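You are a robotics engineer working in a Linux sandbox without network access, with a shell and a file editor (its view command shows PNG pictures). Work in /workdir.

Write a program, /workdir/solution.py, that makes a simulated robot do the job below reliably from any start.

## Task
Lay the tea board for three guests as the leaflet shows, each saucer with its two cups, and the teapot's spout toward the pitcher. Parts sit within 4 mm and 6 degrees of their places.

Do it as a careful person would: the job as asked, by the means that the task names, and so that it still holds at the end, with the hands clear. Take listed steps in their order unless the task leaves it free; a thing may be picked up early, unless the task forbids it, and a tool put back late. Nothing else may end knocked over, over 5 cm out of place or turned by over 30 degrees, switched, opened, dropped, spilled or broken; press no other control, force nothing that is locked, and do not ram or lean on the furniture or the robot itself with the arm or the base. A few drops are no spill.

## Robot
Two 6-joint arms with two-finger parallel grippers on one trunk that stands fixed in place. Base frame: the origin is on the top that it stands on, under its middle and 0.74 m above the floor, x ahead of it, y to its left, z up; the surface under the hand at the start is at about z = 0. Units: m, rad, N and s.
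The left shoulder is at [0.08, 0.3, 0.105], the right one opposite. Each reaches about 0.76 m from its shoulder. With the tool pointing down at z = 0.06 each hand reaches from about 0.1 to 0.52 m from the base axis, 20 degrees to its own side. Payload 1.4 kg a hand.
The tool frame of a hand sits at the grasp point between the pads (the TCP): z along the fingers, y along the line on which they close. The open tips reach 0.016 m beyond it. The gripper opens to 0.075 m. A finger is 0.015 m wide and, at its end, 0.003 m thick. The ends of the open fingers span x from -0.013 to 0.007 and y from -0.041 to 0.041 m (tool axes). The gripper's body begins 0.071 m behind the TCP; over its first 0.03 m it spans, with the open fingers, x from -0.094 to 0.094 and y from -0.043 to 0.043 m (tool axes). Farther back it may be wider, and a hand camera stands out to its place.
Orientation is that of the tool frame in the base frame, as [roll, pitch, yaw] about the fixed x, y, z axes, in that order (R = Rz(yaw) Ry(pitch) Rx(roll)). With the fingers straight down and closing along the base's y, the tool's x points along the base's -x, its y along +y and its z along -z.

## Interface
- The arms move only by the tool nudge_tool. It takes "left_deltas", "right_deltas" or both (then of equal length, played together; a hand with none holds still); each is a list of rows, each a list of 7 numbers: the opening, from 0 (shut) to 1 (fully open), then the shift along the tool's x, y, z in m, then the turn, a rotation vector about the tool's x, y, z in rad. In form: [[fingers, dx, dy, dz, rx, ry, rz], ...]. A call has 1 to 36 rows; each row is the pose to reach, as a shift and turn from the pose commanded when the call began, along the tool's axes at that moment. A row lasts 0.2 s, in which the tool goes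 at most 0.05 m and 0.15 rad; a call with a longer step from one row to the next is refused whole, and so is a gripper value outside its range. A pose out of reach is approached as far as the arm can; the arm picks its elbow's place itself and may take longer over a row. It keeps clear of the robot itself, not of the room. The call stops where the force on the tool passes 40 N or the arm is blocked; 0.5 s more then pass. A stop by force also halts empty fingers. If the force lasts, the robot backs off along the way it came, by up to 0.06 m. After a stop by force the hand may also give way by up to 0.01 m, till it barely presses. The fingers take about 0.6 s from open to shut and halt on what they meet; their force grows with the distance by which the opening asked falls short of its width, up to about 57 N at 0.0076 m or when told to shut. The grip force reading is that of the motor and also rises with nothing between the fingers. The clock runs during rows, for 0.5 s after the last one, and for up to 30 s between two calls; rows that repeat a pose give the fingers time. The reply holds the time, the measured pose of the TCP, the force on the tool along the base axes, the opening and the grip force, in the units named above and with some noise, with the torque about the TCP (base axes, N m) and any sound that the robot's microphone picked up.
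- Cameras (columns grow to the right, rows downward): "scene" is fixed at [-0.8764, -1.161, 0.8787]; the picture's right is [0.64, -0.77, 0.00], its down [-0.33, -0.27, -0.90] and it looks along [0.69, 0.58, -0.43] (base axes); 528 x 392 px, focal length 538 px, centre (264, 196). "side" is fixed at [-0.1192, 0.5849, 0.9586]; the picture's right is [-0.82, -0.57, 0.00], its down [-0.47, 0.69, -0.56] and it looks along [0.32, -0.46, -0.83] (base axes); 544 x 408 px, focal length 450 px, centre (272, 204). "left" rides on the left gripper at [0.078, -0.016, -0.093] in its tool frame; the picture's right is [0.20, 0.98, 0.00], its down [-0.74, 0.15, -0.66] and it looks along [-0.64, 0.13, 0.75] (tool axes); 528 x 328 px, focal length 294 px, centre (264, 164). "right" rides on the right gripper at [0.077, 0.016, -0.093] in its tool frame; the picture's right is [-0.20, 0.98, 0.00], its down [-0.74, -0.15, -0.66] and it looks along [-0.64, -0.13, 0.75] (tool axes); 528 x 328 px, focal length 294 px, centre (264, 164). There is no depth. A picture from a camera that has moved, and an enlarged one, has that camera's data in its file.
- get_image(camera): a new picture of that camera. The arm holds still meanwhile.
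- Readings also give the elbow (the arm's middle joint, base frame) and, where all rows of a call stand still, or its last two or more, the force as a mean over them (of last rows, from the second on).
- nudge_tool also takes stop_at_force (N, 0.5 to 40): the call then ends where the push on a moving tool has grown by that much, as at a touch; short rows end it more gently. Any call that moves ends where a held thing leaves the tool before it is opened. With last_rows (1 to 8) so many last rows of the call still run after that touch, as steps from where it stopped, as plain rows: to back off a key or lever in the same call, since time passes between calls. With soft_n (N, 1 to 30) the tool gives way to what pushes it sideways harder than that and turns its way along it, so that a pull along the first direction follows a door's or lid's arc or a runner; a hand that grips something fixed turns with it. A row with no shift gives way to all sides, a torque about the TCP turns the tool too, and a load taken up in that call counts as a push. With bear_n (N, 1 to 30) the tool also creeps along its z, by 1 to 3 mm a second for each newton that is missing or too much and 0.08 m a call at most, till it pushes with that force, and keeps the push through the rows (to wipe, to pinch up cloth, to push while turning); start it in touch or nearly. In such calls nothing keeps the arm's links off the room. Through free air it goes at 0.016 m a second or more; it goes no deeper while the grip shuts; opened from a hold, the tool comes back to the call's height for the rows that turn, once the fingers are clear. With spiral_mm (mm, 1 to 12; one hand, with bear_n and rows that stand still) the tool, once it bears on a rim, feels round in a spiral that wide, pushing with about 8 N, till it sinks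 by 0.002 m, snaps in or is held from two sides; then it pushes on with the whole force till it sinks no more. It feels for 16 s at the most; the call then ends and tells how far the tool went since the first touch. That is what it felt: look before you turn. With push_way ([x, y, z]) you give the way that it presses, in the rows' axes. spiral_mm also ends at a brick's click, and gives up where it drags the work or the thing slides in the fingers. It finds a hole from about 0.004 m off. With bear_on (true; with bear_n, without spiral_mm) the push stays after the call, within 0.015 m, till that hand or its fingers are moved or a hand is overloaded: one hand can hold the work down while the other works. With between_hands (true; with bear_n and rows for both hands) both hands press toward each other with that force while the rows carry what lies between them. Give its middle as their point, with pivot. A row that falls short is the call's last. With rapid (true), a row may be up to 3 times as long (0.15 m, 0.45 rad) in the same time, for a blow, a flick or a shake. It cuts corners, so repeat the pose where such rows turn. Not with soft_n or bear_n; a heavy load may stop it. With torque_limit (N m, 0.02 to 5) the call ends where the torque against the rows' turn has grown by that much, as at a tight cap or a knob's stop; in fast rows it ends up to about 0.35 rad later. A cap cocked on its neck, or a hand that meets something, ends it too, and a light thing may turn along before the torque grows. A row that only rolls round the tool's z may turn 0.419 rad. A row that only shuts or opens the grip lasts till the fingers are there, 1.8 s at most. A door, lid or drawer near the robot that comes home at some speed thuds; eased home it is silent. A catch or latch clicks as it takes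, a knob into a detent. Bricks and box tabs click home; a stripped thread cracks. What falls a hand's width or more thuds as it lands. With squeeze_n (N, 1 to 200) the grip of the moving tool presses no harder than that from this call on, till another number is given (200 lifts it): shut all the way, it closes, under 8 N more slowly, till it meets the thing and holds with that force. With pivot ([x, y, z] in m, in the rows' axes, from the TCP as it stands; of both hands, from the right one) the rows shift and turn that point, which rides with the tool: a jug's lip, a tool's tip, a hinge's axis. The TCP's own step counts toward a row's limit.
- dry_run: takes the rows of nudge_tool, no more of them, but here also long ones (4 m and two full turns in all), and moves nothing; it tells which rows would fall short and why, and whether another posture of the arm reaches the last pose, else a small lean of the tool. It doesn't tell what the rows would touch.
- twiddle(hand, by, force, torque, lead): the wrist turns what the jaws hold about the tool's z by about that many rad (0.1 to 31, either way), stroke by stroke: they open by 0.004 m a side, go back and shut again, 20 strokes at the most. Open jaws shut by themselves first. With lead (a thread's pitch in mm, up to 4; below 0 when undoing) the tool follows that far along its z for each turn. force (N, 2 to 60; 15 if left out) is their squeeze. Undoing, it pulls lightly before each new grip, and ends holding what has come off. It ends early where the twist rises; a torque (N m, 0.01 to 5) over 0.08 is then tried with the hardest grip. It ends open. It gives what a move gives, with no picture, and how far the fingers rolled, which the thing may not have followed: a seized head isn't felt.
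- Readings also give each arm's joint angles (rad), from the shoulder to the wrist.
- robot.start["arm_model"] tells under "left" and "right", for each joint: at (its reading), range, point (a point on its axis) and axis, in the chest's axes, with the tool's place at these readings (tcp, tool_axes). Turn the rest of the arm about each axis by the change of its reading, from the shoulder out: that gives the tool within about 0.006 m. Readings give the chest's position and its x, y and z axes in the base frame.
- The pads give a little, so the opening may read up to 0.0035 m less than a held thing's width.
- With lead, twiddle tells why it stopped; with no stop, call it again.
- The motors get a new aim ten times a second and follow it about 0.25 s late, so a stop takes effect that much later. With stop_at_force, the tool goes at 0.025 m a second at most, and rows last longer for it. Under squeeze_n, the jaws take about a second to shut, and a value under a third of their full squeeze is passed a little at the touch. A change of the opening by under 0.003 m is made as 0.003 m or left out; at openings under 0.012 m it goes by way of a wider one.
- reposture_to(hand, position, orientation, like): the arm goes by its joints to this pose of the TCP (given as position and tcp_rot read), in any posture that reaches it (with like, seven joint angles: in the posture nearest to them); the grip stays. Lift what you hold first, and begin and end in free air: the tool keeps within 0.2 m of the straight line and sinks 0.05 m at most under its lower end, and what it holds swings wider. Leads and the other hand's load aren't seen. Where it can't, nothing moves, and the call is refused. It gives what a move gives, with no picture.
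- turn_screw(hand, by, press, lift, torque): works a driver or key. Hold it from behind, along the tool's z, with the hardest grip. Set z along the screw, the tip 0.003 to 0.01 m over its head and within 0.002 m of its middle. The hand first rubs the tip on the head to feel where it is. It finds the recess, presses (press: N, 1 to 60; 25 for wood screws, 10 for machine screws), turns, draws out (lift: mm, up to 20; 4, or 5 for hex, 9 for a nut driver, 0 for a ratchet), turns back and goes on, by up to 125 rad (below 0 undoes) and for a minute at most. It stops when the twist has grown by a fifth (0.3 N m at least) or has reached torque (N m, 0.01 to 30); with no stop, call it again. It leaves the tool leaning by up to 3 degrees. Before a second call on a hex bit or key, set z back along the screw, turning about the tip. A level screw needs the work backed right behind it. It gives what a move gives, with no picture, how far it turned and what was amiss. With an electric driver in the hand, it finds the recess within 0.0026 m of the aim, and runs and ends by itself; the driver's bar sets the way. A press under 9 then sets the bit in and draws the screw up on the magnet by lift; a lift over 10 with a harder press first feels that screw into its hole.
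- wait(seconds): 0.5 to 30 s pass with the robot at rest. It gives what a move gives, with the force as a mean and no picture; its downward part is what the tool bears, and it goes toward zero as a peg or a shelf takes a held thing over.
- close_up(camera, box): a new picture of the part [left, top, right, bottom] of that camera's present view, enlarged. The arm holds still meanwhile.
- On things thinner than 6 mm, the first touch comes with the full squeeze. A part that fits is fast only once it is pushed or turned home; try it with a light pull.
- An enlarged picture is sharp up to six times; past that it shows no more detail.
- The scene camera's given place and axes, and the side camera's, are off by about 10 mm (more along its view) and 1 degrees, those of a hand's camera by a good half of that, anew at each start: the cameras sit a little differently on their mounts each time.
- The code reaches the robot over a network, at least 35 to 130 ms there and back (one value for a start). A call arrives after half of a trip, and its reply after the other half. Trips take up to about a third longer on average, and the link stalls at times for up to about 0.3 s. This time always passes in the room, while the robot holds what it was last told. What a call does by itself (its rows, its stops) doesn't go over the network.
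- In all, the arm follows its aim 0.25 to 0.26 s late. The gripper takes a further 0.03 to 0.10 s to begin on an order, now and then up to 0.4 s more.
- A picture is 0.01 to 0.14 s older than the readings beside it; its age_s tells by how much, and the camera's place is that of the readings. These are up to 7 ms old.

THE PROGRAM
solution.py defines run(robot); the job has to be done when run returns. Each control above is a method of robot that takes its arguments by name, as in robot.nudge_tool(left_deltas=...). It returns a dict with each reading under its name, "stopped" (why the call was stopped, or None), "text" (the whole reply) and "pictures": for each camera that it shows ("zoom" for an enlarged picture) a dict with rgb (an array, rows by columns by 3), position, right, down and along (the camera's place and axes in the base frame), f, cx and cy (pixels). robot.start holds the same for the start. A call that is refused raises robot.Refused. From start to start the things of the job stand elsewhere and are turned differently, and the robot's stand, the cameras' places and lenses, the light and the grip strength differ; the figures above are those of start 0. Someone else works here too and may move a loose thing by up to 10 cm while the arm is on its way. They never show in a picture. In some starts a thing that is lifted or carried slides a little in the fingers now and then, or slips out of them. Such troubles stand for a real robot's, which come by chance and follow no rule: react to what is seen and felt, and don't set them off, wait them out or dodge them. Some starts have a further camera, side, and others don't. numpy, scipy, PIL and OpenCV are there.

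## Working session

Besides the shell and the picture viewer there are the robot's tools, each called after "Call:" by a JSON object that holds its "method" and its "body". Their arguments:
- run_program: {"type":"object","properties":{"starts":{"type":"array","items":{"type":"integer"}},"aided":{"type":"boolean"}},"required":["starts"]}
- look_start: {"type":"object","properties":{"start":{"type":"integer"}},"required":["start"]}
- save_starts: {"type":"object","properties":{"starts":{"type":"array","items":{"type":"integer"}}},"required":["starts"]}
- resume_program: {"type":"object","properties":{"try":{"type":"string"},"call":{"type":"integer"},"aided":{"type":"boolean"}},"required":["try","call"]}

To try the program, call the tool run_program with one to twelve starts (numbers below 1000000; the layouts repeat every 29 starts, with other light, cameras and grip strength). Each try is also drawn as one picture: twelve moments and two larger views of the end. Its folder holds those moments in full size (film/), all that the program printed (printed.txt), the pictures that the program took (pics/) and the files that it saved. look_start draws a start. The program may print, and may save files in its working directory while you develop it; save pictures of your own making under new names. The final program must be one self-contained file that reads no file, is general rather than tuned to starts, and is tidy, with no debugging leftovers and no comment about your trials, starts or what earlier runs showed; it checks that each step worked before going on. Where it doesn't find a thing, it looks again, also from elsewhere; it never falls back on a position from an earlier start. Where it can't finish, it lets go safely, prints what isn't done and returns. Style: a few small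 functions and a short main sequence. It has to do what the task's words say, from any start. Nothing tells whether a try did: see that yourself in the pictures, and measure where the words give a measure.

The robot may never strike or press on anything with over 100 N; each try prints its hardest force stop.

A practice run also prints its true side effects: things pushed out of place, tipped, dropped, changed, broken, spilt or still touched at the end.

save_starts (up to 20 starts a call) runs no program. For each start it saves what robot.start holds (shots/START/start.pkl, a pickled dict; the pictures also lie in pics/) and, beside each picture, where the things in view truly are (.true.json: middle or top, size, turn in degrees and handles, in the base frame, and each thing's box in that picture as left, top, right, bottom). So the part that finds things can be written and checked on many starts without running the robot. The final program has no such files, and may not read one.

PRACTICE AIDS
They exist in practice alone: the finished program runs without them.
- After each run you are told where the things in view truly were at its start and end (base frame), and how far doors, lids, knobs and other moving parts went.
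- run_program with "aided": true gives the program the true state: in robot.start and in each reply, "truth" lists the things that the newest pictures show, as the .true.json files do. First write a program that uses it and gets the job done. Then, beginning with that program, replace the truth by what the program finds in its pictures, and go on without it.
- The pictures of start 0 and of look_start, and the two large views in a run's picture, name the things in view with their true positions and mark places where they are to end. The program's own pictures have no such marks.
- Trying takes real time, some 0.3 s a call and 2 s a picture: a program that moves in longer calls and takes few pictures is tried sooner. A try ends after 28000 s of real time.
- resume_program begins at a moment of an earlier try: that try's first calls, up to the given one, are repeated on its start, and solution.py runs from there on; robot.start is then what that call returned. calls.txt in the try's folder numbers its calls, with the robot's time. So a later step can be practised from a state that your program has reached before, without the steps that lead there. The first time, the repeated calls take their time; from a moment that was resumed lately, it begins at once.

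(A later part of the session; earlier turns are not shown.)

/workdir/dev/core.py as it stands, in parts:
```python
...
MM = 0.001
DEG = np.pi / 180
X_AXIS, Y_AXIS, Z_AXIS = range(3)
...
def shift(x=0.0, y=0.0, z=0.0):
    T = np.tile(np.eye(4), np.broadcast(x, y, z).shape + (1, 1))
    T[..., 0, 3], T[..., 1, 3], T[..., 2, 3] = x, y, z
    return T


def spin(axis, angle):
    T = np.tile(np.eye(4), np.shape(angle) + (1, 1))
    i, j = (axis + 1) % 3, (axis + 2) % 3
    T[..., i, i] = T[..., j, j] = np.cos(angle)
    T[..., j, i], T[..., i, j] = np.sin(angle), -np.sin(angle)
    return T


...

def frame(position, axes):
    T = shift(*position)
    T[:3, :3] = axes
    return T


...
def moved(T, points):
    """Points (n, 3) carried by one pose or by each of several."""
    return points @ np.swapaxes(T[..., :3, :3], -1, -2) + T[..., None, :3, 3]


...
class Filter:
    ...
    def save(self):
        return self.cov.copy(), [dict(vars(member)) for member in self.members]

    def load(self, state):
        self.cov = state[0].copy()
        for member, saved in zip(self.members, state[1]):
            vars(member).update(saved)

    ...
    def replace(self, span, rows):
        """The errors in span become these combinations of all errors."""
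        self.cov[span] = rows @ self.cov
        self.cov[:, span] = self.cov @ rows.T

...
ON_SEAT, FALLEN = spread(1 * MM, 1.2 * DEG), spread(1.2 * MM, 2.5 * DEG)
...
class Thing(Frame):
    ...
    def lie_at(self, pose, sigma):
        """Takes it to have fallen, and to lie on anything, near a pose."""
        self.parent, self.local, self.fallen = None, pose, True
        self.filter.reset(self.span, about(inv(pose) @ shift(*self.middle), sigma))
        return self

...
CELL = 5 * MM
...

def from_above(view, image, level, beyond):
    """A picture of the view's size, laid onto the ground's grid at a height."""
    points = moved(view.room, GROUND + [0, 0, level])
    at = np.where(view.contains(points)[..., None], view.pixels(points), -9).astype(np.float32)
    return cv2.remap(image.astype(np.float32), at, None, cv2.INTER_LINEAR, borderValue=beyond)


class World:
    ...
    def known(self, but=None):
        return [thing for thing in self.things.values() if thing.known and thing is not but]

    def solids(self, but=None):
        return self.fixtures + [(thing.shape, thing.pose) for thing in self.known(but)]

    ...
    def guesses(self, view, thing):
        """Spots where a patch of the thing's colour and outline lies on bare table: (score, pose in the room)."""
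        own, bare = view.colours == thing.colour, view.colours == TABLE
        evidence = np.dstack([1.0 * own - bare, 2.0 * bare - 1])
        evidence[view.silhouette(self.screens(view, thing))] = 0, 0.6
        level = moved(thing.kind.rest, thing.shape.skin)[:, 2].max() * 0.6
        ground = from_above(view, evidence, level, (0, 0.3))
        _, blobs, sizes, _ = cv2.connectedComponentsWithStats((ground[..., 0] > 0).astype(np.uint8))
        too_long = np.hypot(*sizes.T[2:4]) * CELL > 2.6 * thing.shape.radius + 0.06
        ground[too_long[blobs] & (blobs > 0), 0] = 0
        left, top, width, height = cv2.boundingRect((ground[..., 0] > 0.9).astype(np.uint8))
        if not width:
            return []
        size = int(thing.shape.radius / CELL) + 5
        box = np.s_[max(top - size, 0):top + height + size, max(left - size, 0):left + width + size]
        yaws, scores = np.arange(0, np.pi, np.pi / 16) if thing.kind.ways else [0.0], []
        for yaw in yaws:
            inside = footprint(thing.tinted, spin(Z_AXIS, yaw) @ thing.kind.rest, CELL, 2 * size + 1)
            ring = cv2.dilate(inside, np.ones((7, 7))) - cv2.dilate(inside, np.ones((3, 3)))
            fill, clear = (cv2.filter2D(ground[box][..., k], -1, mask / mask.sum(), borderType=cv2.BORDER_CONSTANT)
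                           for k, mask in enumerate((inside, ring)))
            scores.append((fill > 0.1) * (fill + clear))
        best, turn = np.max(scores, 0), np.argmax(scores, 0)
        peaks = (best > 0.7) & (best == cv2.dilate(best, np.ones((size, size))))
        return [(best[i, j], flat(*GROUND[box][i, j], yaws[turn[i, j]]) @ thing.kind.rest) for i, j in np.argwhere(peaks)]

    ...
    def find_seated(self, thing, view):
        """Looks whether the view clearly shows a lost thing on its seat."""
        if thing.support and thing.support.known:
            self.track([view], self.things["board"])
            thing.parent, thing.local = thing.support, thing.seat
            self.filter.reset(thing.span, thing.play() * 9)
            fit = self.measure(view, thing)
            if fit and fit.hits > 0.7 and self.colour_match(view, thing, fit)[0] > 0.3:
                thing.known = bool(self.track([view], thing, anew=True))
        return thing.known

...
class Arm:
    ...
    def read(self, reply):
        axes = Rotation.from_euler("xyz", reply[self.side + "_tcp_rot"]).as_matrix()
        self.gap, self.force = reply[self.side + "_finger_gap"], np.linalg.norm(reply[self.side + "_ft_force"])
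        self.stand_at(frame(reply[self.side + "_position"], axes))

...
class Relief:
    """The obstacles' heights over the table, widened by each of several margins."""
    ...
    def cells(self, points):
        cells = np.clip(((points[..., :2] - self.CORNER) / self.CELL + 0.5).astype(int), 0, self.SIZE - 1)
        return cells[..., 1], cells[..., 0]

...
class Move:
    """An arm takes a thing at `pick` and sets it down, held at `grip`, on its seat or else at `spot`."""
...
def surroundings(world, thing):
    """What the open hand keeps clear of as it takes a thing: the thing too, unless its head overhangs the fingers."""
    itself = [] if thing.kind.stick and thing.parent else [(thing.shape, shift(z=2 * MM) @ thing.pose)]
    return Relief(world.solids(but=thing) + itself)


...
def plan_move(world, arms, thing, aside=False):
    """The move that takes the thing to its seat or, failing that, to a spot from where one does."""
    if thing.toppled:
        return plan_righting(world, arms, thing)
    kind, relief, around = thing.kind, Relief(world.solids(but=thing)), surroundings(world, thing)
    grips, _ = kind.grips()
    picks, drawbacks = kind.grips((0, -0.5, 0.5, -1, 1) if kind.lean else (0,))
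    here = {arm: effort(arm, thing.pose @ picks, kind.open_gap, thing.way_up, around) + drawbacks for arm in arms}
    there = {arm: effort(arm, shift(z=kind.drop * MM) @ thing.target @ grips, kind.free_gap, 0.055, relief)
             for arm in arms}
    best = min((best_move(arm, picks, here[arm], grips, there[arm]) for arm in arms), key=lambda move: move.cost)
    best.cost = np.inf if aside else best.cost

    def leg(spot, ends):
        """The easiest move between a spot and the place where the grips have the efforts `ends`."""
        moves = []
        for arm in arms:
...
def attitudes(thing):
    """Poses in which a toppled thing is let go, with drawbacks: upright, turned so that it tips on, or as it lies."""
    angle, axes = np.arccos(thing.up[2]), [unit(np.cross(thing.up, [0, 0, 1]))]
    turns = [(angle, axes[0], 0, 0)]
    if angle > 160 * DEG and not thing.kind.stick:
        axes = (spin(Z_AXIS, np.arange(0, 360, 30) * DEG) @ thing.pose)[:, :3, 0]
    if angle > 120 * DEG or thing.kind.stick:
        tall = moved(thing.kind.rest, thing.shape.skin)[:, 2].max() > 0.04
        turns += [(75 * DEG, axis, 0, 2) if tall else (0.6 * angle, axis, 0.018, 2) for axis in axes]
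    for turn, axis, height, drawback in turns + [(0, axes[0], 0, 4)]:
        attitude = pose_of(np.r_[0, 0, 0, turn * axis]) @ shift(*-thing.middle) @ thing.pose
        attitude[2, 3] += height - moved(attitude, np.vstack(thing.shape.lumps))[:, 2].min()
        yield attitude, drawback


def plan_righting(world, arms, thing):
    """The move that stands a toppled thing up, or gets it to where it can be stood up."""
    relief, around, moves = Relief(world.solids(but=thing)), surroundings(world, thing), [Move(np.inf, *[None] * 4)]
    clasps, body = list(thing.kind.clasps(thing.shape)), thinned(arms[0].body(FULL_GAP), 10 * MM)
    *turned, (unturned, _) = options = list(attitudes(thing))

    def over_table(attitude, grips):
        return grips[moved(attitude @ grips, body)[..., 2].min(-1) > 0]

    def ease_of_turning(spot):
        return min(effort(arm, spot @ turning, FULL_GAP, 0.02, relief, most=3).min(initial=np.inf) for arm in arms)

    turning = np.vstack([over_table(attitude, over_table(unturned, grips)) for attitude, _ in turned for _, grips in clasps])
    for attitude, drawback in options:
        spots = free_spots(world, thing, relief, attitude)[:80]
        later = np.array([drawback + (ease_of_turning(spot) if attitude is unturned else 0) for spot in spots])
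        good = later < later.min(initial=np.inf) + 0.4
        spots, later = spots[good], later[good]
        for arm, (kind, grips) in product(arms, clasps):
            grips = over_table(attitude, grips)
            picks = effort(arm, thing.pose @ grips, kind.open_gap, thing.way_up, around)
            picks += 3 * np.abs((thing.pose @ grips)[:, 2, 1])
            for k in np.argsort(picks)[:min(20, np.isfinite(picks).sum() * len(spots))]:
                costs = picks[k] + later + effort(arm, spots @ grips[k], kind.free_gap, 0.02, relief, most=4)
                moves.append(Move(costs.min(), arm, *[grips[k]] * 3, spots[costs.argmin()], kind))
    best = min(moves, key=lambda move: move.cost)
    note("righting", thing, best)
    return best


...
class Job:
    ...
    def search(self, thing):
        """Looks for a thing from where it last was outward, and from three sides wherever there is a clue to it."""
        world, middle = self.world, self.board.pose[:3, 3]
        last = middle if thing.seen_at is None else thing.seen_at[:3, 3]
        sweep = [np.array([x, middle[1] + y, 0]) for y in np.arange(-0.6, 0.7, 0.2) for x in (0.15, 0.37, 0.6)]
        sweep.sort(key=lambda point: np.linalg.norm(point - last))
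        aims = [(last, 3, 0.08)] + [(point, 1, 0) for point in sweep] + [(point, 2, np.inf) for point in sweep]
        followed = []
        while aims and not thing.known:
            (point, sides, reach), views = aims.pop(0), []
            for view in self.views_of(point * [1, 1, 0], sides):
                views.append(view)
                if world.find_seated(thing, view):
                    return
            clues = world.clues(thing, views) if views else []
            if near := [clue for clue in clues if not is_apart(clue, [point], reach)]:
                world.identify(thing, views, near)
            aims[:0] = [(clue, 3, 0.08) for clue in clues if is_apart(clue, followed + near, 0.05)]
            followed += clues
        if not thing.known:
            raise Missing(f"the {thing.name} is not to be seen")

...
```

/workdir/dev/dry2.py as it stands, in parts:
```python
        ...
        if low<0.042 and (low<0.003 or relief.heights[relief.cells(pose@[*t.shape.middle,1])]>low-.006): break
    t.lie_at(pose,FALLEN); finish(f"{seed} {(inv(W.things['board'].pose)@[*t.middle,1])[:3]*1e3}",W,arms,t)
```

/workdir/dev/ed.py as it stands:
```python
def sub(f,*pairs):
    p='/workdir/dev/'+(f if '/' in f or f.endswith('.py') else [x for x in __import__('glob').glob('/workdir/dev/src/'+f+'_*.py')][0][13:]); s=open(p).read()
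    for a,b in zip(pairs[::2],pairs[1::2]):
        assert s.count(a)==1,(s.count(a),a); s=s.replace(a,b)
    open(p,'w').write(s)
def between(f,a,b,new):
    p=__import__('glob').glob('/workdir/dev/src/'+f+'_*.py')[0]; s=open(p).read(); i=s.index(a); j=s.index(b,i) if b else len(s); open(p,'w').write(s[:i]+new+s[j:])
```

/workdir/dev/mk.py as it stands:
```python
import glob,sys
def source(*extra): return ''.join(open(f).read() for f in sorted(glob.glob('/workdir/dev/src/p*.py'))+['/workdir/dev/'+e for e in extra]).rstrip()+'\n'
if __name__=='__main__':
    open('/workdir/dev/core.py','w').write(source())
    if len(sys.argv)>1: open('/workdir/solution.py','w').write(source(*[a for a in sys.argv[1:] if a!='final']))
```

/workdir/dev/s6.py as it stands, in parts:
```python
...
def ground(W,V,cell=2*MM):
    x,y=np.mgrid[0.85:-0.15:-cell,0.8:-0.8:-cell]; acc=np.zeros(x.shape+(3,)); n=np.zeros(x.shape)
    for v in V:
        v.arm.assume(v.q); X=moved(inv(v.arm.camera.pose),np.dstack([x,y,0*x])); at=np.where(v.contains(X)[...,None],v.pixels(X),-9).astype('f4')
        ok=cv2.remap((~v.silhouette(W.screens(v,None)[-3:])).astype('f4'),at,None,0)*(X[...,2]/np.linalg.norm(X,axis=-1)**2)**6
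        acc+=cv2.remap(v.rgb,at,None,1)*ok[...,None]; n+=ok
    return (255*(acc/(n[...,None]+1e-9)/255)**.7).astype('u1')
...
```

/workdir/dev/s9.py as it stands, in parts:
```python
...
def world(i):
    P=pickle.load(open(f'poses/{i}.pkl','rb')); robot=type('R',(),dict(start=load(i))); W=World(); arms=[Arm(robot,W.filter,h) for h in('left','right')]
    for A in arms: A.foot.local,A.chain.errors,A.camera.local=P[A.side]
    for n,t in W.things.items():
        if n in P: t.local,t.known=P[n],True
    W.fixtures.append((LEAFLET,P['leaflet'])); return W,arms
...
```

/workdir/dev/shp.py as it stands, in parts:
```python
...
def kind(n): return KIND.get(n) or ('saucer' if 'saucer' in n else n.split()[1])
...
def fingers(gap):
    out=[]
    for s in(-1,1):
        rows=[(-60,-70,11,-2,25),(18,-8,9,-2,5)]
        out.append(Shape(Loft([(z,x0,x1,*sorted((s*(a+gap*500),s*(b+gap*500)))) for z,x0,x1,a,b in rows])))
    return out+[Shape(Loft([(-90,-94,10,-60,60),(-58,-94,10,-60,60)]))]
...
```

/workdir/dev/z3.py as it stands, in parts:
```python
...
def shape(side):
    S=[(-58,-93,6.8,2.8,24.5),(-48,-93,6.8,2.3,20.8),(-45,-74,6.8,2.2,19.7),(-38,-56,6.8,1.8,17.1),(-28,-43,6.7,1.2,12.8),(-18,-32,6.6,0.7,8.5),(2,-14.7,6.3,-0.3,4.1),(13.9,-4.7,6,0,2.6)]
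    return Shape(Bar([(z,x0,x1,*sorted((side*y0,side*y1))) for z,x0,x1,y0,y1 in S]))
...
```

```bash
cd /workdir/dev; export OMP_NUM_THREADS=1 OPENBLAS_NUM_THREADS=1; python - <<'EOF'
from ed import *
sub('p8','''        later = np.array([drawback + (ease_of_turning(spot) if attitude is unturned else 0) for spot in spots])
''','''        later = drawback + np.array([ease_of_turning(spot) if attitude is unturned else 0.0 for spot in spots])
''')
EOF
python mk.py; (timeout 560 python dry2.py 500:516 > o1.txt 2>&1 &); timeout 560 python dry2.py 0:22 > o2.txt 2>&1; sleep 2; cat o1.txt o2.txt | cut -c1-230
```

```text
500 [-17.6 128.6  58.1] pitcher 8 s R-pitcher>l3.1/40,-35 R-pitcher>l5.0/0,0 R-pitcher>l1.9/-30,60 pitcher:r1.4/45,45
501 [-19.6 139.7  50.8] block 5 s R-block>l3.5/40,-35 R-block>l2.3/-30,60 block:l0.8/20,20
502 [-39.2 125.9  40.3] lid 2 s R-lid>l5.1/-31,55 lid:l1.0/-30,-30
503 [-70.4  82.1  35.5] strainer 2 s !no hand can take the strainer FAILED
504 [ 95.6 101.8  49.2] infuser 0 s FAILED
505 [-51.3 122.3  49.5] infuser 5 s R-infuser>l3.2/50,-25 R-infuser>l3.1/-30,60 infuser:l1.6/50,50
506 [-36.8 -16.3  59.7] white aroma cup 7 s R-wac>l3.1/-30,44 R-wac>r5.2/20,20 R-wac>l1.9/50,-40 wac:l1.1/-10,-10
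507 [-127.3 -155.2   15.2] green tasting cup 8 s (gtc)bac>r1.8/10,10 (gtc)bs>r2.5/-15,-15 !no hand can take the green tasting cup FAILED
508 [-77.2 174.4  58.4] pitcher 10 s R-pitcher>l3.1/-30,45 R-pitcher>l5.2/0,0 R-pitcher>l1.8/-30,60 pitcher>l2.3/20,20 pitcher:l0.9/25,25
509 [ -79.  -130.9   50.8] block 7 s R-block>r3.0/-40,35 R-block>r5.0/0,0 R-block>r1.7/-40,50 block:r2.1/50,50
510 [ -22.3 -117.4   40.3] lid 2 s R-lid>r5.4/0,0 R-lid>r4.4/-31,55 lid:r1.0/35,35
0 [ -36.5 -146.    54.3] white tasting cup 2 s R-wtc>r2.1/32,-30 wtc:r0.8/15,15
1 [  98.2 -142.4   34.6] strainer 1 s strainer:r0.8/15,15
2 [ -9.  175.   44.9] white tasting cup 2 s R-wtc>l2.2/32,-30 wtc:l0.8/10,10
3 [  80.9 -159.1   44.7] white tasting cup 8 s (wtc)strainer>l2.5/30,30 (wtc)pitcher>l2.7/15,15 R-wtc>l1.5/-33,30 pitcher:l1.1/20,20 strainer:l1.1/35,35 wtc:l0.8/10,10
4 [-11.4   0.1  45.1] green tasting cup 10 s (gtc)lid>l2.5/35,35 (gtc)infuser>l2.3/-30,-30 (gtc)teapot>l2.9/15,15 R-gtc>l6.2/-2,-2 R-gtc>r1.5/33,-30 teapot:l1.5/25,25 infuser:l1.0/-20,-20 lid:l1.2/35,35 gtc:l1.4/25,25
5 [-119.1 -180.5   16. ] blue aroma cup 2 s R-bac>r1.2/40,-50 bac:r0.9/-10,-10
6 [-47.6 -52.4  34.9] strainer 1 s strainer:r0.8/10,10
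7 [-57.9 149.4  41.7] white saucer 0 s ws:l1.7/35,35
8 [ -40.4 -157.3   54.3] green tasting cup 2 s R-gtc>l2.6/42,-20 gtc:l1.0/15,15
9 [-61.1  41.2  41.4] lid 1 s lid:l0.9/20,20
10 [  -6.8 -145.7   45.1] green tasting cup 2 s R-gtc>l1.5/43,-20 gtc:l0.9/-10,-10
11 [-94.3 171.3  54.2] pitcher 2 s R-pitcher>r2.3/50,-40 pitcher:r1.3/25,25
12 [ -46.  -107.8   50.4] white aroma cup 4 s R-wac>r5.7/0,0 R-wac>l1.7/50,-40 wac:r1.2/35,35
13 [-129.3  164.1   20.2] blue tasting cup 8 s (btc)gac>l1.9/10,10 (btc)gtc>l2.1/-10,-10 (btc)gs>l1.8/-5,-5 !no hand can take the blue tasting cup FAILED
14 [-43.2  81.   41. ] block 2 s R-block>r4.2/60,-30 block:r1.5/20,20
15 [-47.  -17.2  32.7] white saucer 1 s ws:l1.0/25,25
16 [ -26.5 -162.3   41.5] green aroma cup 3 s R-gac>r5.6/10,10 R-gac>r1.7/40,-50 gac:r1.1/30,30
17 [-78.3 -45.7  54.4] green tasting cup 3 s R-gtc>r5.6/17,17 R-gtc>l2.3/-12,50 gtc:r0.9/20,20
18 [ 83.3 179.4  44.7] blue tasting cup 3 s R-btc>l5.5/-17,-17 R-btc>l1.0/-13,50 btc:l1.1/20,20
19 [ 92.3 -90.4  40.7] white aroma cup 3 s R-wac>r5.6/20,20 R-wac>r1.2/40,-50 wac:r1.1/25,25
20 [ -19.2 -151.3   49. ] blue tasting cup 3 s R-btc>r5.6/-17,-17 R-btc>r1.0/-23,40 btc:r0.8/15,15
21 [-21.3 214.2  20.6] brush 1 s brush>l2.9/-5,-5 brush:l1.8/-25,65
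```

```bash
cd /workdir/dev; export OMP_NUM_THREADS=1 OPENBLAS_NUM_THREADS=1; python - <<'EOF'
from ed import *
sub('p8','''[:, 2].max() > 0.04
''','''[:, 2].max() > 0.025
''')
EOF
python mk.py; WHY=1 python dry2.py 13 507 510 502| cut -c1-230
```

```text
pose [243.7 371.8  19.7] up [ -5.1 -88.9  45.5] x [99.8 -5.5  0.3]
29.5 [0, 3, 0] [0, 0, 0]
46 [41, 10, 0] [1, 1, 0]
45 [40, 0, 0] [0, 0, 0]
13 [-129.3  164.1   20.2] blue tasting cup 7 s (btc)gac>l1.9/10,10 (btc)gtc>l2.1/-10,-10 (btc)gs>l1.8/-5,-5 !no hand can take the blue tasting cup FAILED
pose [ 243.  -257.3   14.8] up [   0.4   -0.1 -100. ] x [-90.8 -41.9  -0.3]
29.5 [0, 0, 0] [0, 0, 0]
46 [0, 0, 0] [0, 0, 0]
45 [13, 0, 0] [118, 9, 9]
507 [-127.3 -155.2   15.2] green tasting cup 4 s R-gtc>r3.6/40,-34 R-gtc>r1.5/-23,40 gtc:r0.8/20,20
pose [ 307.1 -361.9   40.4] up [ 31.4  56.1 -76.6] x [-87.4  48.6  -0.3]
32.0 [0, 0, 0] [0, 0, 0]
14 [0, 0, 0] [0, 0, 0]
52 [1, 0, 0] [102, 59, 59]
510 [ -22.3 -117.4   40.3] lid 3 s R-lid>r5.3/0,0 R-lid>r5.4/-10,-10 R-lid>l3.9/-20,55 lid:r0.9/25,25
pose [340.5 319.7  40.2] up [ 14.   62.7 -76.6] x [-97.7  21.5  -0.2]
32.0 [0, 0, 0] [0, 0, 0]
14 [0, 0, 0] [0, 0, 0]
52 [101, 52, 52] [13, 2, 2]
502 [-39.2 125.9  40.3] lid 3 s R-lid>l5.0/0,0 R-lid>l5.0/-10,-10 R-lid>l4.1/50,-25 lid:l0.9/20,20
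```

```bash
cd /workdir/dev; export OMP_NUM_THREADS=1 OPENBLAS_NUM_THREADS=1; python - <<'EOF'
from ed import *
sub('p8','''    """What the open hand keeps clear of as it takes a thing: the thing too, unless its head overhangs the fingers."""
    itself = [] if thing.kind.stick and thing.parent else [(thing.shape, shift(z=2 * MM) @ thing.pose)]
''','''    """What the open hand keeps clear of as it takes a thing: the thing too, unless it may overhang the fingers."""
    overhangs = thing.toppled or thing.kind.stick and thing.parent
    itself = [] if overhangs else [(thing.shape, shift(z=2 * MM) @ thing.pose)]
''',
'''    relief, around, moves = Relief(world.solids(but=thing)), surroundings(world, thing), [Move(np.inf, *[None] * 4)]
''','''    relief, moves = Relief(world.solids(but=thing)), [Move(np.inf, *[None] * 4)]
''',
'''kind.open_gap, thing.way_up, around)
            picks += 3''','''kind.open_gap, thing.way_up, relief)
            picks += 3''')
s=open('dry2.py').read()
s=s.replace("""    t.lie_at(pose,FALLEN); finish""","""    if 300<=seed<400:
        t=W.things[['infuser','white aroma cup','green tasting cup','pitcher','blue tasting cup'][seed%5]]; W,arms=s9.world(seed%29); parts=list(W.things.values())[1:]; t=W.things[t.name]
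        for p in parts[:parts.index(t)]: p.parent,p.local,p.known,p.placed=p.support,p.seat,True,True
        relief=Relief(W.solids(but=t)); t.known=True; B=W.things['board'].pose
        while True:
            side=rng.choice([0,0,1,-1]); along=rng.uniform(-.8,.8); yaw=rng.normal()*.25+rng.choice([0,np.pi])+(0 if side==0 else np.pi/2)
            pose=spin(Z_AXIS,yaw)@spin(X_AXIS,(63 if 'tasting' in t.name else 90)*DEG)@shift(*-t.shape.middle); P=moved(pose,t.shape.skin); pose=shift(z=-P[:,2].min())@pose
            pose=B@(shift(-.101-P[:,0].max(),along*.17) if side==0 else shift(along*.09,side*(.181+(-side*P[:,1]).max())))@pose
            if (relief.widened[relief.cells(moved(pose,t.shape.skin))][:,3]<.026).all() and all(np.linalg.norm(o.middle-pose[:3,3])>.07 for o in W.known(but=t) if o.support): break
    t.lie_at(pose,FALLEN); finish""")
open('dry2.py','w').write(s)
EOF
python mk.py; (timeout 560 python dry2.py 300:312 > o1.txt 2>&1 &); timeout 560 python dry2.py 13 312 313 314 315 316 317 318 319 320 321 322 > o2.txt 2>&1; sleep 15; cat o1.txt o2.txt | cut -c1-230
```

```text
300 [-132.6    4.9   25.9] infuser 2 s R-infuser>l2.7/-30,60 infuser:l0.8/20,20
301 [  23.3 -196.5   15.7] white aroma cup 4 s R-wac>r5.1/0,0 R-wac>r1.9/-30,60 wac:r0.8/-15,-15
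302 [ -67.9 -204.2   19.7] green tasting cup 3 s R-gtc>r6.5/-20,-20 R-gtc>r0.7/-23,40 gtc:r0.8/15,15
303 [-137.8   85.9   28.5] pitcher 2 s R-pitcher>l4.9/-30,60 pitcher:l0.9/25,25
304 [-33.5 204.8  19.7] blue tasting cup 2 s R-btc>l2.1/30,-30 btc:r1.6/45,45
305 [  19.1 -208.5   25.9] infuser 2 s R-infuser>r4.7/0,0 R-infuser>r0.8/-40,50 infuser:l1.1/40,40
306 [ -69.2 -197.9   15.7] white aroma cup 3 s R-wac>r4.9/-10,-10 R-wac>r0.8/40,-50 wac:r0.9/-15,-15
307 [-126.5   25.5   19.7] green tasting cup 2 s R-gtc>l2.8/29,-30 gtc:l1.3/30,30
308 [-133.3  -86.6   28.5] pitcher 2 s R-pitcher>l2.3/50,-40 pitcher:l0.9/25,25
309 [-124.6  -69.1   19.7] blue tasting cup 2 s R-btc>r2.6/50,-10 btc:r0.8/10,10
310 [-130.   -64.6   25.9] infuser 3 s R-infuser>r5.0/0,0 R-infuser>r1.0/-30,60 infuser:r1.1/40,40
311 [-127.8   33.7   15.7] white aroma cup 3 s R-wac>l8.6/50,50 R-wac>r0.8/50,-40 wac:r1.5/45,45
13 [-129.3  164.1   20.2] blue tasting cup 2 s R-btc>l2.3/19,-40 btc:r1.1/-20,-20
312 [  7.5 204.3  19.7] green tasting cup 2 s R-gtc>l2.4/-9,50 gtc:r1.0/35,35
313 [-132.8   50.8   28.5] pitcher 2 s R-pitcher>l1.7/-30,60 pitcher:l0.9/30,30
314 [ -30.4 -204.9   19.7] blue tasting cup 2 s R-btc>r2.1/20,-40 btc:r1.0/20,20
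315 [  70.7 -205.2   25.9] infuser 1 s R-infuser>r1.6/40,-50 infuser:r0.8/20,20
316 [  58.3 -198.    15.7] white aroma cup 3 s R-wac>r8.2/40,40 R-wac>r0.9/50,-40 wac:r1.1/25,25
317 [ -28.  -204.9   19.7] green tasting cup 2 s R-gtc>r2.5/-9,50 gtc:r1.0/20,20
318 [  -6.7 -215.6   28.5] pitcher 2 s R-pitcher>r1.6/50,-40 pitcher:r1.4/15,15
319 [-121.6  -50.    19.7] blue tasting cup 2 s R-btc>l2.8/30,-30 btc:l1.1/25,25
320 [  44.8 -205.3   25.9] infuser 2 s R-infuser>r4.8/0,0 R-infuser>r0.8/40,-50 infuser:r0.8/20,20
321 [  66.  -196.6   15.7] white aroma cup 3 s R-wac>r5.1/-10,-10 R-wac>r0.8/40,-50 wac:r1.1/25,25
322 [  23.4 -207.5   19.7] green tasting cup 3 s R-gtc>r6.1/21,21 R-gtc>r1.4/-12,50 gtc:l0.8/15,15
```

```bash
cd /workdir/dev; cat src/p4_vision.py; cat d6.py s1.py; ls ../runs/031_start11 ../runs/031_start11/pics | head -30; grep -v STOP ../runs/031_start11/log.txt | head -30 | cut -c1-200
```

```text
# ---------------------------------------------------------------- pictures

def tones(rgb, blur=0.8):
    """Brightness and two hues on a log scale, which shade and colour cast only shift."""
    mix = np.array([[0.33, 0.33, 0.33], [1.2, -1.2, 0], [0.6, 0.6, -1.2]], np.float32)
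    return cv2.transform(np.log(cv2.GaussianBlur(rgb.astype(np.float32), (0, 0), blur) + 12), mix)


TABLE, GREY, YELLOW, RED, GREEN, BLUE, DARK = range(7)


def table_hue(views):
    """The commonest hue in the brighter half of the pictures."""
    samples = [tones(view.rgb)[::4, ::4].reshape(-1, 3) for view in views]
    hues = np.vstack([s[s[:, 0] > np.median(s[:, 0]), 1:] for s in samples])
    counts, red, yellow = np.histogram2d(*hues.T, 200, [(-1, 1)] * 2)
    i, j = np.unravel_index(cv2.GaussianBlur(counts, (0, 0), 2).argmax(), counts.shape)
    return np.array([red[i], yellow[j]])


class View:
    """A camera's picture, and how the arms that may show in it stood. Points are in the camera's frame."""

    def __init__(self, camera, picture, arms=()):
        self.camera, self.stances, self.anchored = camera, [(arm, arm.q, arm.gap) for arm in arms], False
        self.rgb, self.focal = picture["rgb"], picture["f"]
        self.centre = np.array([picture["cx"], picture["cy"]]) - 0.5
        self.size = np.array(self.rgb.shape[1::-1])

    @property
    def room(self):
        """The room's pose in the camera's frame. Puts the arms' models as they stood."""
        for arm, q, _ in self.stances:
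            arm.assume(q)
        return inv(self.camera.pose)

    @cached_property
    def hues(self):
        """How much redder and how much yellower than the table each pixel is."""
        hues = tones(self.rgb, 1.0)[..., 1:] - self.camera.table_hue
        table = hues[np.abs(hues).max(-1) < 0.06]
        red, yellow = np.moveaxis(hues - (np.median(table, 0) if len(table) > 5000 else 0), -1, 0)
        return red - 0.25 * yellow, yellow

    @cached_property
    def colours(self):
        red, yellow = self.hues
        tests = [self.rgb.max(-1) < 14, yellow < -0.45, red < -0.12, red > 0.08, yellow > 0.18, yellow < -0.1]
        return np.select(tests, [DARK, BLUE, GREEN, RED, YELLOW, GREY], TABLE).astype(np.uint8)

    def pixels(self, points):
        return self.centre + self.focal * points[..., :2] / np.maximum(points[..., 2:], 0.01)

    def contains(self, points):
        pixels = self.pixels(points)
        return (points[..., 2] > 0.02) & (pixels > 3).all(-1) & (pixels < self.size - 4).all(-1)

    def silhouette(self, shapes):
        mask = np.zeros(self.rgb.shape[:2], np.uint8)
        for shape, pose in shapes:
            for lump in shape.lumps:
                points = moved(pose, lump)
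                if self.contains(points).any():
                    hull = cv2.convexHull(np.round(self.pixels(points[points[:, 2] > 0.01])).astype(np.int32))
                    cv2.fillConvexPoly(mask, hull, 1)
        return mask > 0

    def edges(self, shape, pose, screens):
        """The shape's edge points and tangents, in its own frame, that no screen (shape, pose) hides."""
        eye = inv(pose)[:3, 3]
        points, tangents = shape.edges(eye)
        seen = moved(pose, points)
        k = np.flatnonzero(self.contains(seen) & (np.abs(np.sum(tangents * unit(eye - points), 1)) < 0.97))
        k = k[one_per_cell(np.c_[self.pixels(seen[k]), seen[k, 2] * 1000], 3.0)]
        k = k[~shape.hides(points[k], eye)]
        k = k[one_per_cell(self.pixels(seen[k]), 3.0)]
        for screen, place in screens:
            back = inv(place)
            k = k[~screen.hides(moved(back, seen[k]), back[:3, 3])]
        return points[k], tangents[k]

    def linearise(self, pose, points, tangents):
        """Pixels, normals across the edges, and how the pixels move with a step of the pose."""
        seen, along = moved(pose, points), tangents @ pose[:3, :3].T
        slope = seen[:, :2] / seen[:, 2:]
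        along = along[:, :2] - slope * along[:, 2:]
        by_shift = np.dstack([np.tile(np.eye(2), (len(seen), 1, 1)), -slope]) @ pose[:3, :3]
        by_shift *= self.focal / seen[:, 2, None, None]
        return self.pixels(seen), unit(along[:, ::-1] * [-1, 1]), np.dstack([by_shift, np.cross(points[:, None], by_shift)])


class Patch:
    """The part of a view round some pixels."""

    def __init__(self, view, pixels, border):
        self.corner = np.maximum(pixels.min(0) - border, 0).astype(int)
        (left, top), (right, bottom) = self.corner, (pixels.max(0) + border).astype(int)
        self.tones = tones(view.rgb[top:bottom, left:right])

    def search(self, pixels, normals, motion, prior):
        """The step within the prior that lays the most edge points on edges, by guided sampling."""
        rng = np.random.default_rng(0)
        some = rng.permutation(len(pixels))[:250]
        root = np.linalg.cholesky(prior)
        motion = (motion[some] @ root).reshape(-1, 6).T
        way = np.round(np.arctan2(normals[some, 1], normals[some, 0]) * 8 / np.pi).astype(int) % 8
        maps, last = self._edge_maps(), np.array(self.tones.shape[1::-1]) - 1
        mean, scatter = np.zeros(6), np.eye(6)
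        for width, count in ((7, 1500), (7, 600), (3, 500), (3, 400), (3, 300), (1, 300), (1, 300)):
            tries = np.vstack([mean, mean + rng.standard_normal((count, 6)) @ np.linalg.cholesky(scatter).T])
            at = pixels[some] - self.corner + 0.5 + (tries @ motion).reshape(count + 1, -1, 2)
            at = np.clip(at, 0, last).astype(int)
            score = 0.3 * maps[width][way, at[..., 1], at[..., 0]].sum(1) - 0.5 * np.sum(tries ** 2, 1)
            best = tries[np.argsort(-score)[:24]]
            mean, scatter = best[:12].mean(0), 1.3 * np.cov(best.T) + 0.08 * scatter
        return root @ mean

    def _edge_maps(self):
        """Edge strength in eight directions, widened by each of three amounts."""
        gx, gy = (cv2.Sobel(self.tones, -1, k, 1 - k, scale=1 / 8) for k in (1, 0))
        xx, xy, yy = (cv2.GaussianBlur(np.einsum("ijk,ijk->ij", a, b), (0, 0), 0.8) for a, b in ((gx, gx), (gx, gy), (gy, gy)))
        c, s = (f(np.arange(8, dtype=np.float32) * np.pi / 8)[:, None, None] for f in (np.cos, np.sin))
        maps = np.sqrt(np.maximum(xx * c * c + 2 * xy * c * s + yy * s * s, 0))
        maps = np.maximum(maps - 1.3 * np.roll(maps, 4, 0), 0)
        maps /= maps + 0.03
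        return {w: np.array([cv2.GaussianBlur(cv2.dilate(m, np.ones((w, w))), (0, 0), w / 2) for m in maps])
                for w in (7, 3, 1)}

    def match(self, pixels, normals, width):
        """For each edge point, the offset across it to the likeliest edge, and how clear that is."""
        across = np.arange(-11, 12) / 2
        profile = 0
        for aside in (-1.3, 0, 1.3):
            at = (pixels - self.corner + aside * normals[:, ::-1] * [-1, 1])[:, None] + across[:, None] * normals[:, None]
            profile += cv2.remap(self.tones, at.astype(np.float32), None, cv2.INTER_CUBIC, borderMode=cv2.BORDER_REPLICATE)
        strength = np.linalg.norm(profile[:, 2:] - profile[:, :-2], axis=-1) / 3
        before, here, after = strength[:, :-2], strength[:, 1:-1], strength[:, 2:]
        merit = ((here >= before) & (here > after)) * (here / (here + 0.05)) ** 2 * np.exp(-(across[2:-2] / width) ** 2 / 2)
        pick = np.arange(len(pixels)), merit.argmax(1)
        before, here, after = before[pick], here[pick], after[pick]
        fine = np.clip((before - after) / np.minimum(before - 2 * here + after, -1e-9), -1, 1) / 4
        return across[2:-2][pick[1]] + fine, (merit[pick] > 0) * np.clip((here - 0.01) / 0.04, 0, 1)


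@dataclass
class Fit:
    """A shape fitted to a picture: the step from the expected pose, and what the edges say about it."""
    step: np.ndarray
    info: np.ndarray
    pull: np.ndarray
    doubt: float
    count: int
    hits: float
    surprise: float = 0.0


def fit_edges(view, shape, pose, prior, screens):
    """Fits the shape near pose; None if too little of it is in view."""
    step = np.zeros(6)
    edges = view.edges(shape, pose, screens)
    if len(edges[0]) < 20:
        return None
    pixels, normals, motion = view.linearise(pose, *edges)
    doubt = np.sqrt(np.einsum("nij,jk,nik->n", motion, prior, motion).mean())
    patch = Patch(view, pixels, 12 + 2.5 * doubt)
    if doubt > 2:
        step = patch.search(pixels, normals, motion, prior)
        edges = view.edges(shape, pose @ pose_of(step), screens)
        if len(edges[0]) < 20:
            return None
    stiffness = np.linalg.inv(prior)
    for width in (2.5, 2, 1.5, 1.2, 1.2):
        pixels, normals, motion = view.linearise(pose @ pose_of(step), *edges)
        rows = np.einsum("ni,nij->nj", normals, motion)
        offset, clear = patch.match(pixels, normals, width)
        weighted = rows.T * clear / (1 + (offset / (0.6 * width)) ** 2)
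        info, pull = weighted @ rows, weighted @ (offset + rows @ step)
        step = np.linalg.solve(info + stiffness, pull)
    return Fit(step, info, pull, doubt, len(offset), np.mean(np.minimum(2 * clear, 1) * np.exp(-(offset / 1.2) ** 4)))


"""identify on drop samples (k<29) and on the searches of runs"""
from dd import *
NAME = {'drip pan':'pan','bamboo grate':'grate','clay teapot':'teapot','teapot infuser':'infuser','clay lid':'lid','sharing pitcher':'pitcher','copper strainer':'strainer','tool block':'block','bamboo scoop':'scoop','pot brush':'brush'}
def searches(pat):
    for run in sorted(glob.glob('/workdir/runs/'+pat)):
        if not os.path.exists(run+'/searches.pkl'): continue
        seen=set()
        for s in pickles(run+'/searches.pkl'):
            stub=Stub(run); R=stub.R; job=restore(stub,s['state']); t=job.world.things[s['name']]; V=[]; tr=None
            for k in range(s['call']+1,min(s['call']+10,len(R))):
                if R[k][0]=='close_up' or len(V)==3 or (R[k][0]=='nudge_tool' and 'squeeze_n' in R[k][1]): break
                if R[k][0]=='nudge_tool':
                    for a in job.arms:
                        if a.side+'_deltas' in R[k][1]: a.read(R[k][2])
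                if R[k][0]=='get_image':
                    stub.k=k-1; V.append({a.side:a for a in job.arms}[R[k][1]['camera']].look()); tr=next((x for x in R[k][2].get('truth',[]) if NAME.get(x['name'],x['name'].replace('oblong ',''))==t.name),tr)
            key=(t.name,tr and tuple(np.round(tr['centre'],2)))
            if tr and key not in seen: seen.add(key); yield f"{run[-4:]}:{s['call']}",job,t,V,tr
def samples():
    for k in range(1,29):
        job,t,V,F,tr=sample(k); yield k,job,t,V,tr
def note(tag,*a):
    if tag=='fallen': L.append((round((a[1]-.4)*a[2]),('f' if a[0].fallen else 'S')+f'{np.arccos(a[0].up[2].clip(-1,1))/DEG:.0f}'))
if __name__=='__main__':
  core.note=note
  for k,job,t,V,tr in (samples() if sys.argv[1]=='s' else searches(sys.argv[1])):
    W=job.world; c=np.array(tr['centre']); t0=time.time(); L=[]
    if any(W.find_seated(t,v) for v in V): print(k,t.name,'SEATED',tr['centre']); continue
    C=W.clues(t,V); near=[p for p in C if not is_apart(p,[c],0.08)]
    if near: W.identify(t,V,near)
    best={}
    for e,n in sorted(L,reverse=True): best.setdefault(n[0]+str(round(int(n[1:])/30)),f'{n}:{e}')
    print(k,t.name,'truth',tr['tilt'],len(V),'clues',len(C),len(near),t.known and ('f' if t.fallen else 'S')+f'{np.arccos(t.up[2].clip(-1,1))/DEG:.0f} {np.linalg.norm(t.middle-c)*1e3:.0f}mm |',*list(best.values())[:4],f'{time.time()-t0:.0f}s',flush=True)
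import sys,time,pickle,core; from core import *; from data import scan; from mont import load,mont,Image
np.set_printoptions(precision=1,suppress=True,linewidth=190)
NOTES=[]; core.note=lambda *a: NOTES.append(a)
NAME={'drip pan':'pan','bamboo grate':'grate','clay teapot':'teapot','teapot infuser':'infuser','clay lid':'lid','sharing pitcher':'pitcher','copper strainer':'strainer','tool block':'block','bamboo scoop':'scoop','pot brush':'brush'}
def name(n): return NAME.get(n,n.replace('oblong ',''))
def setup(i):
    L,truth=scan(i); st=load(i); robot=type('R',(),dict(start=st)); W=World(); arms={h:Arm(robot,W.filter,h) for h in('left','right')}; V=[]
    for A in arms.values(): W.check_fingers(A)
    cams=[Camera(W.filter,robot,n,np.r_[0.008,0.008,0.02,[0.8*DEG]*3]) for n in('scene','side')]; first=[View(c,c.first,arms.values()) for c in cams]
    for tag,h,rd,gap,pic in L[:20]:
        A=arms[h]; A.stand_at(camera_pose(pic)@inv(A.camera.nominal)); A.gap=gap; V.append(View(A.camera,pic,[A]))
    for A in arms.values(): A.camera.table_hue=table_hue([v for v in V if v.camera is A.camera])
    return W,arms,first,V,truth
def errors(W,truth):
    P=[];Q=[];out={}
    for t in truth:
        th=W.things[name(t['name'])]
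        if th.known: P.append(moved(th.pose,th.shape.middle[None])[0][:2]); Q.append(t['centre'][:2]); out[th.name]=(th,t)
    P,Q=np.array(P),np.array(Q); k=np.linalg.norm(P-Q,axis=1)<0.03; a,b=P[k]-P[k].mean(0),Q[k]-Q[k].mean(0)
    ang=np.arctan2(np.sum(a[:,0]*b[:,1]-a[:,1]*b[:,0]),np.sum(a*b)); R=spin(2,ang)[:2,:2]; E=np.linalg.norm((P-P[k].mean(0))@R.T+Q[k].mean(0)-Q,axis=1)*1e3
    bad=[]
    for e,(th,t) in zip(E,out.values()):
        y=(heading(th.pose@inv(th.kind.rest))+ang)/DEG-t['yaw']+(90 if th.kind.stick else 0)+(90 if th.name=='block' else 0); per=180 if th.kind.ways==2 else 360; y=(y+per/2)%per-per/2
        if th.kind.ways==0 or th.name=='pitcher': y=0
        if e>4.5 or abs(y)>4: bad.append(f'{th.name}:{e:.0f}mm,{y:.0f}deg')
    return np.median(E).round(1),bad,[n for n,t in W.things.items() if not t.known]
def study(W,V):
    W.find([W.things['board']],V)
    W.find_leaflet(V)
    for least in (0.55,0.25): W.find([t for t in W.things.values() if not t.known],V,least)
if __name__=='__main__':
    for i in map(int,sys.argv[1:]):
        t0=time.time(); NOTES.clear(); W,arms,first,V,truth=setup(i); study(W,V); out=[]
        for v in first:
            c,m=W.refine([v],W.things['board'])[v]; more=[W.refine([v],t)[v] for t in W.known()]; cc,mm=np.transpose(more)
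            out.append(f"{v.camera.name} {c} {m:.2f} all {np.average(mm,weights=cc):.2f} {step_of(inv(v.camera.nominal)@v.camera.local)/spread(MM,DEG)}")
        print(i,round(time.time()-t0),'s',*errors(W,truth),*out,flush=True)
../runs/031_start11:
calls.txt
events.pkl
film
film.png
log.txt
looks.pkl
pics
printed.txt
rec.pkl
searches.pkl
solution.py

../runs/031_start11/pics:
000_left.json
000_left.png
000_right.json
000_right.png
000_scene.json
000_scene.png
000_side.json
000_side.png
003_left.json
003_left.png
005_left.json
005_left.png
007_left.json
007_left.png
010_left.json
010_left.png
[44 59s] CAMERAS ('scene', array([ -1.5, -10.6,  -7.1,   0.3,   0.6,   0.2])) ('side', array([ 8.9, -5.6, -4.4, -0.1,  0.2,  0.1]))
[44 59s] SEARCH pitcher
      see board:922=78
      see board:846=80
      see board:1464=84
      see board:905=77
      see board:336=84
      see board:866=79
      see board:512=91
      see board:502=87
      see board:111=93
      see board:239=88
      see board:149=88
      see board:312=87
      see f94:0.51*57
      see board:83=78 pitcher:26=78
[146 373s] FOUND pitcher [ 412.8 -313.6   51.8] 2 seat truth ([0.72, -0.533, 0.033], 0)
[146 373s] PLAN pan 1.0 right tilt -5 -5 at [ 159.7 -429.     0. ] 
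      see board:124=93 pan:455=78 grate:188=89 block:34=100
      see board:63=87 pan:482=84 grate:133=85
[152 385s] grasp [ 0.7 -0.  -0.6  0.1 -0.1  0.2]
      see board:527/1007/857=91/90/95 scoop:58/58/228=98/96/97 pan:445/236/392=85/87/93 brush:67/46/0=94/90/- pitcher:0/187/38=-/61/17 gtc:0/144/0=-/85/-
      see board:500/914/1015=90/90/94 scoop:44/63/252=99/91/89 pan:444/232/376=84/87/91 brush:57/82/0=93/96/- pitcher:0/180/0=-/60/- gtc:0/122/0=-/81/-
[164 402s] lower [ 0.2  0.4 20.6  0.1  0.1 -0.2] F [ 3.8  0.5 -0.8] gap 57.4
[166 406s]    circle 2.2 [ 0.3 -0.2  2.6] [ 0.2  0.6 -1.2  0.1 -0.2 -0. ] F [ 4.4 -0.4 -1. ]
      see board:473/1004/1080=90/91/94 scoop:0/60/235=-/92/81 pan:444/114/282=82/89/91 brush:52/140/0=89/90/- pitcher:0/184/0=-/57/- gtc:0/110/0=-/82/-
[171 408s] down [ 1.  -0.1 -0.3  0.2 -0.3 -0. ] F [-0.3  0.1  0.1] gap 57.4
      see board:675/1361/1147=90/91/93 scoop:93/47/235=99/97/96 pan:439/245/380=85/83/94 brush:26/139/55=91/90/99 pitcher:25/182/0=38/61/- gtc:0/140/0=-/83/-
[176 411s] PLACED pan [ 0.   0.7 -0.5 -0.1 -0.1  0.1]
[176 411s] PLAN grate 2.1 left tilt 45 45 at [ 158.5 -251.6   -0. ] 
```

```bash
cd /workdir/dev; export OMP_NUM_THREADS=1 OPENBLAS_NUM_THREADS=1; cat > t2.py <<'EOF'
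from core import *; import glob,json; from PIL import Image
run='/workdir/runs/031_start11'; P=np.array([.72,-.533,.033]); ims=[]
for f in sorted(glob.glob(run+'/pics/*.json')):
    if 'true' in f or 'zoom' in f: continue
    k=int(f.split('/')[-1].split('_')[0]); 
    if k>146: continue
    c=json.load(open(f)); c=c.get('camera',c) if isinstance(c.get('camera'),dict) else c
    d=P-c['position']; z=d@c['along']; u=c['cx']+c['f']*(d@c['right'])/z; v=c['cy']+c['f']*(d@c['down'])/z
    im=Image.open(f[:-5]+'.png')
    if z>0 and 0<u<im.width and 0<v<im.height: print(f.split('/')[-1],round(u),round(v),round(z,2)); a=np.array(im.convert('RGB')); cv2.circle(a,(int(u),int(v)),40,(255,0,0),1); cv2.putText(a,f.split('/')[-1],(5,15),0,.5,(255,0,0)); ims.append(cv2.resize(a,(528,328)))
ims=ims[:9]; ims+=[ims[0]*0]*(9-len(ims)); Image.fromarray(np.vstack([np.hstack(ims[k:k+3]) for k in(0,3,6)])).save('a.png')
EOF
python t2.py
```

```text
000_scene.json 414 284 1.06
000_side.json 302 85 1.43
043_right.json 73 172 0.45
102_right.json 186 248 0.38
106_left.json 72 253 0.62
```

View /workdir/dev/a.png

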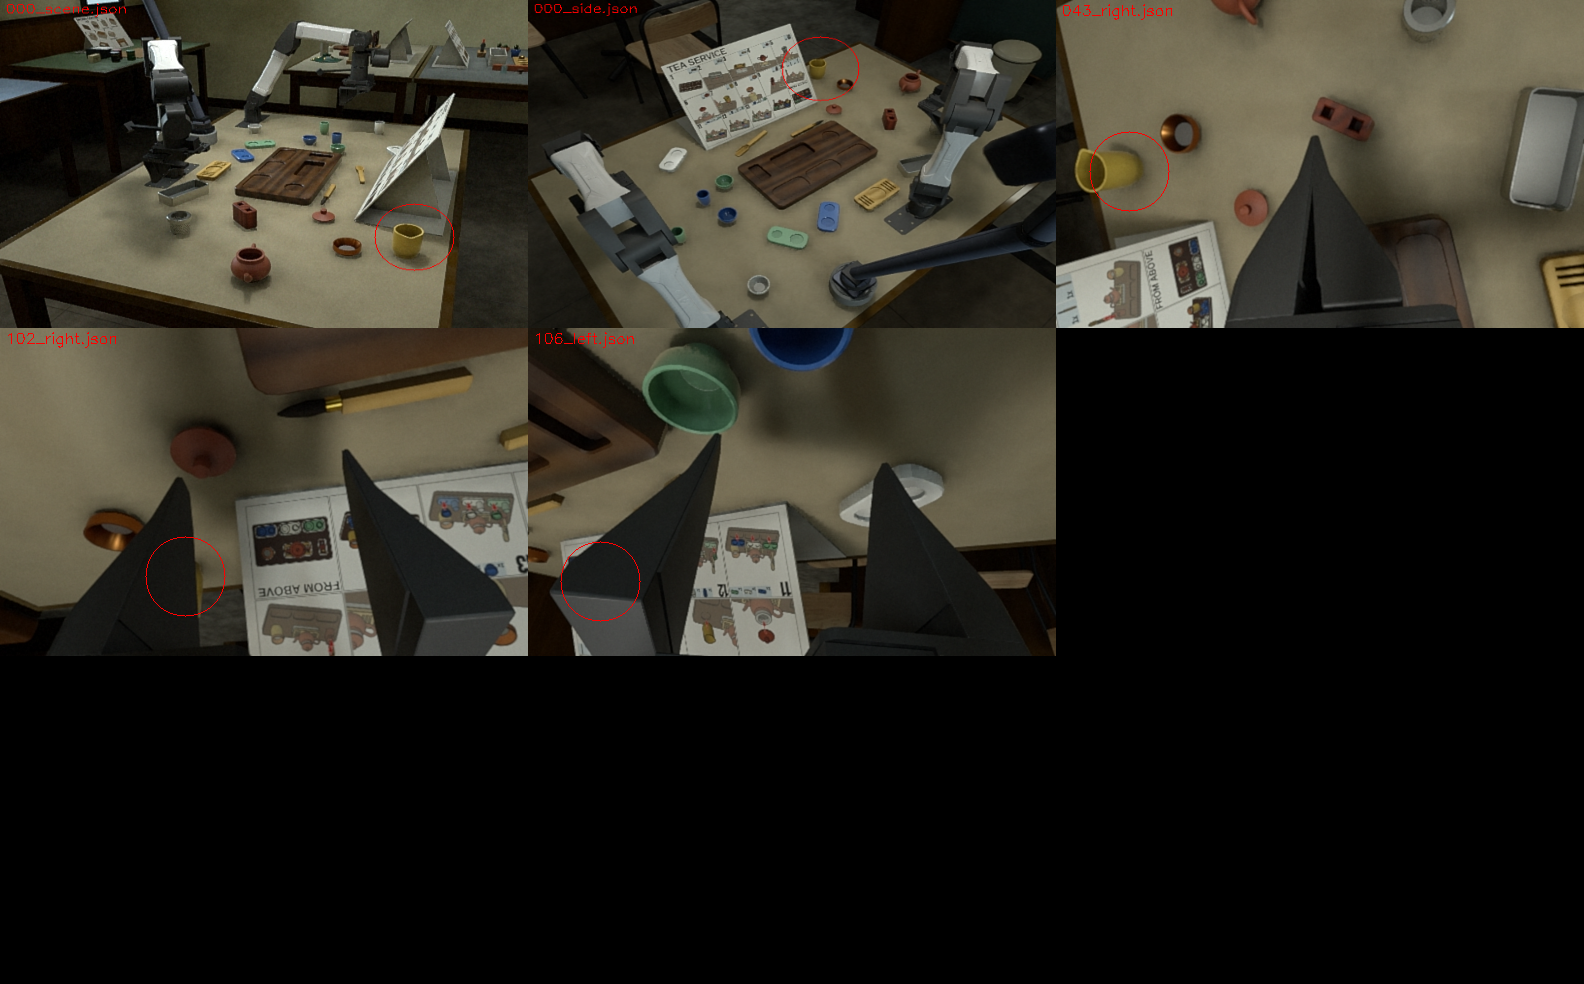

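```bash
cd /workdir/dev; export OMP_NUM_THREADS=1 OPENBLAS_NUM_THREADS=1; python - <<'EOF'
from ed import *
sub('p6','''        _, blobs, sizes, _ = cv2.connectedComponentsWithStats((ground[..., 0] > 0).astype(np.uint8))
        too_long = np.hypot(*sizes.T[2:4]) * CELL > 2.6 * thing.shape.radius + 0.06
        ground[too_long[blobs] & (blobs > 0), 0] = 0
''','''        coloured = ground[..., 0] > 0
        bulky = ndimage.binary_opening(coloured, iterations=1 + int(thing.kind.width / 20))
        ground[overlong(coloured, thing) & ~(bulky & ~overlong(bulky, thing)), 0] = 0
''',
'''def from_above(''','''def overlong(mask, thing):
    """The patches of a mask on the ground's grid that are too long to be the thing."""
    _, blobs, sizes, _ = cv2.connectedComponentsWithStats(mask.astype(np.uint8))
    return mask & (np.hypot(*sizes.T[2:4]) * CELL > 2.6 * thing.shape.radius + 0.06)[blobs]


def from_above(''',
'''            if fit and fit.hits > 0.7 and self''','''            if fit and fit.count > 50 and fit.hits > 0.7 and self''')
sub('p9','for x in (0.15, 0.37, 0.6)]','for x in (0.1, 0.3, 0.5, 0.7)]')
EOF
python mk.py; cat data.py | head -20; (timeout 570 python s1.py 11 $(seq 0 10) 12 13 14 > o1.txt 2>&1 &); timeout 570 python s1.py $(seq 15 28) > o2.txt 2>&1; sleep 25; cat o1.txt o2.txt | sed 's/scene.*//'
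```

```text
import glob,pickle
def scan(i): return pickle.load(open(sorted(glob.glob(f'/workdir/runs/01[1-4]_start{i}/log.pkl'))[-1],'rb'))
11 26 s 1.1 ['pitcher:5mm,0deg'] [] 
0 30 s 0.8 [] [] 
1 29 s 1.3 [] [] 
2 31 s 0.6 [] [] 
3 29 s 1.2 [] [] 
4 29 s 1.2 [] [] 
5 29 s 1.0 ['pitcher:5mm,0deg'] [] 
6 35 s 1.4 ['pitcher:6mm,0deg'] [] 
7 29 s 1.3 [] [] 
8 27 s 1.5 [] [] 
9 27 s 1.3 [] [] 
10 28 s 1.0 [] [] 
12 30 s 1.1 [] [] 
13 31 s 1.2 [] [] 
15 28 s 1.9 [] [] 
16 31 s 1.8 ['pitcher:5mm,0deg'] [] 
17 32 s 1.6 [] [] 
18 31 s 1.6 [] [] 
19 30 s 1.1 [] [] 
20 30 s 1.5 [] [] 
21 26 s 0.9 ['pitcher:5mm,0deg'] [] 
22 27 s 1.1 [] [] 
23 28 s 0.9 [] [] 
24 26 s 1.0 [] [] 
25 28 s 1.0 [] [] 
26 30 s 1.2 [] [] 
27 33 s 1.2 [] [] 
28 30 s 1.1 [] [] 
```

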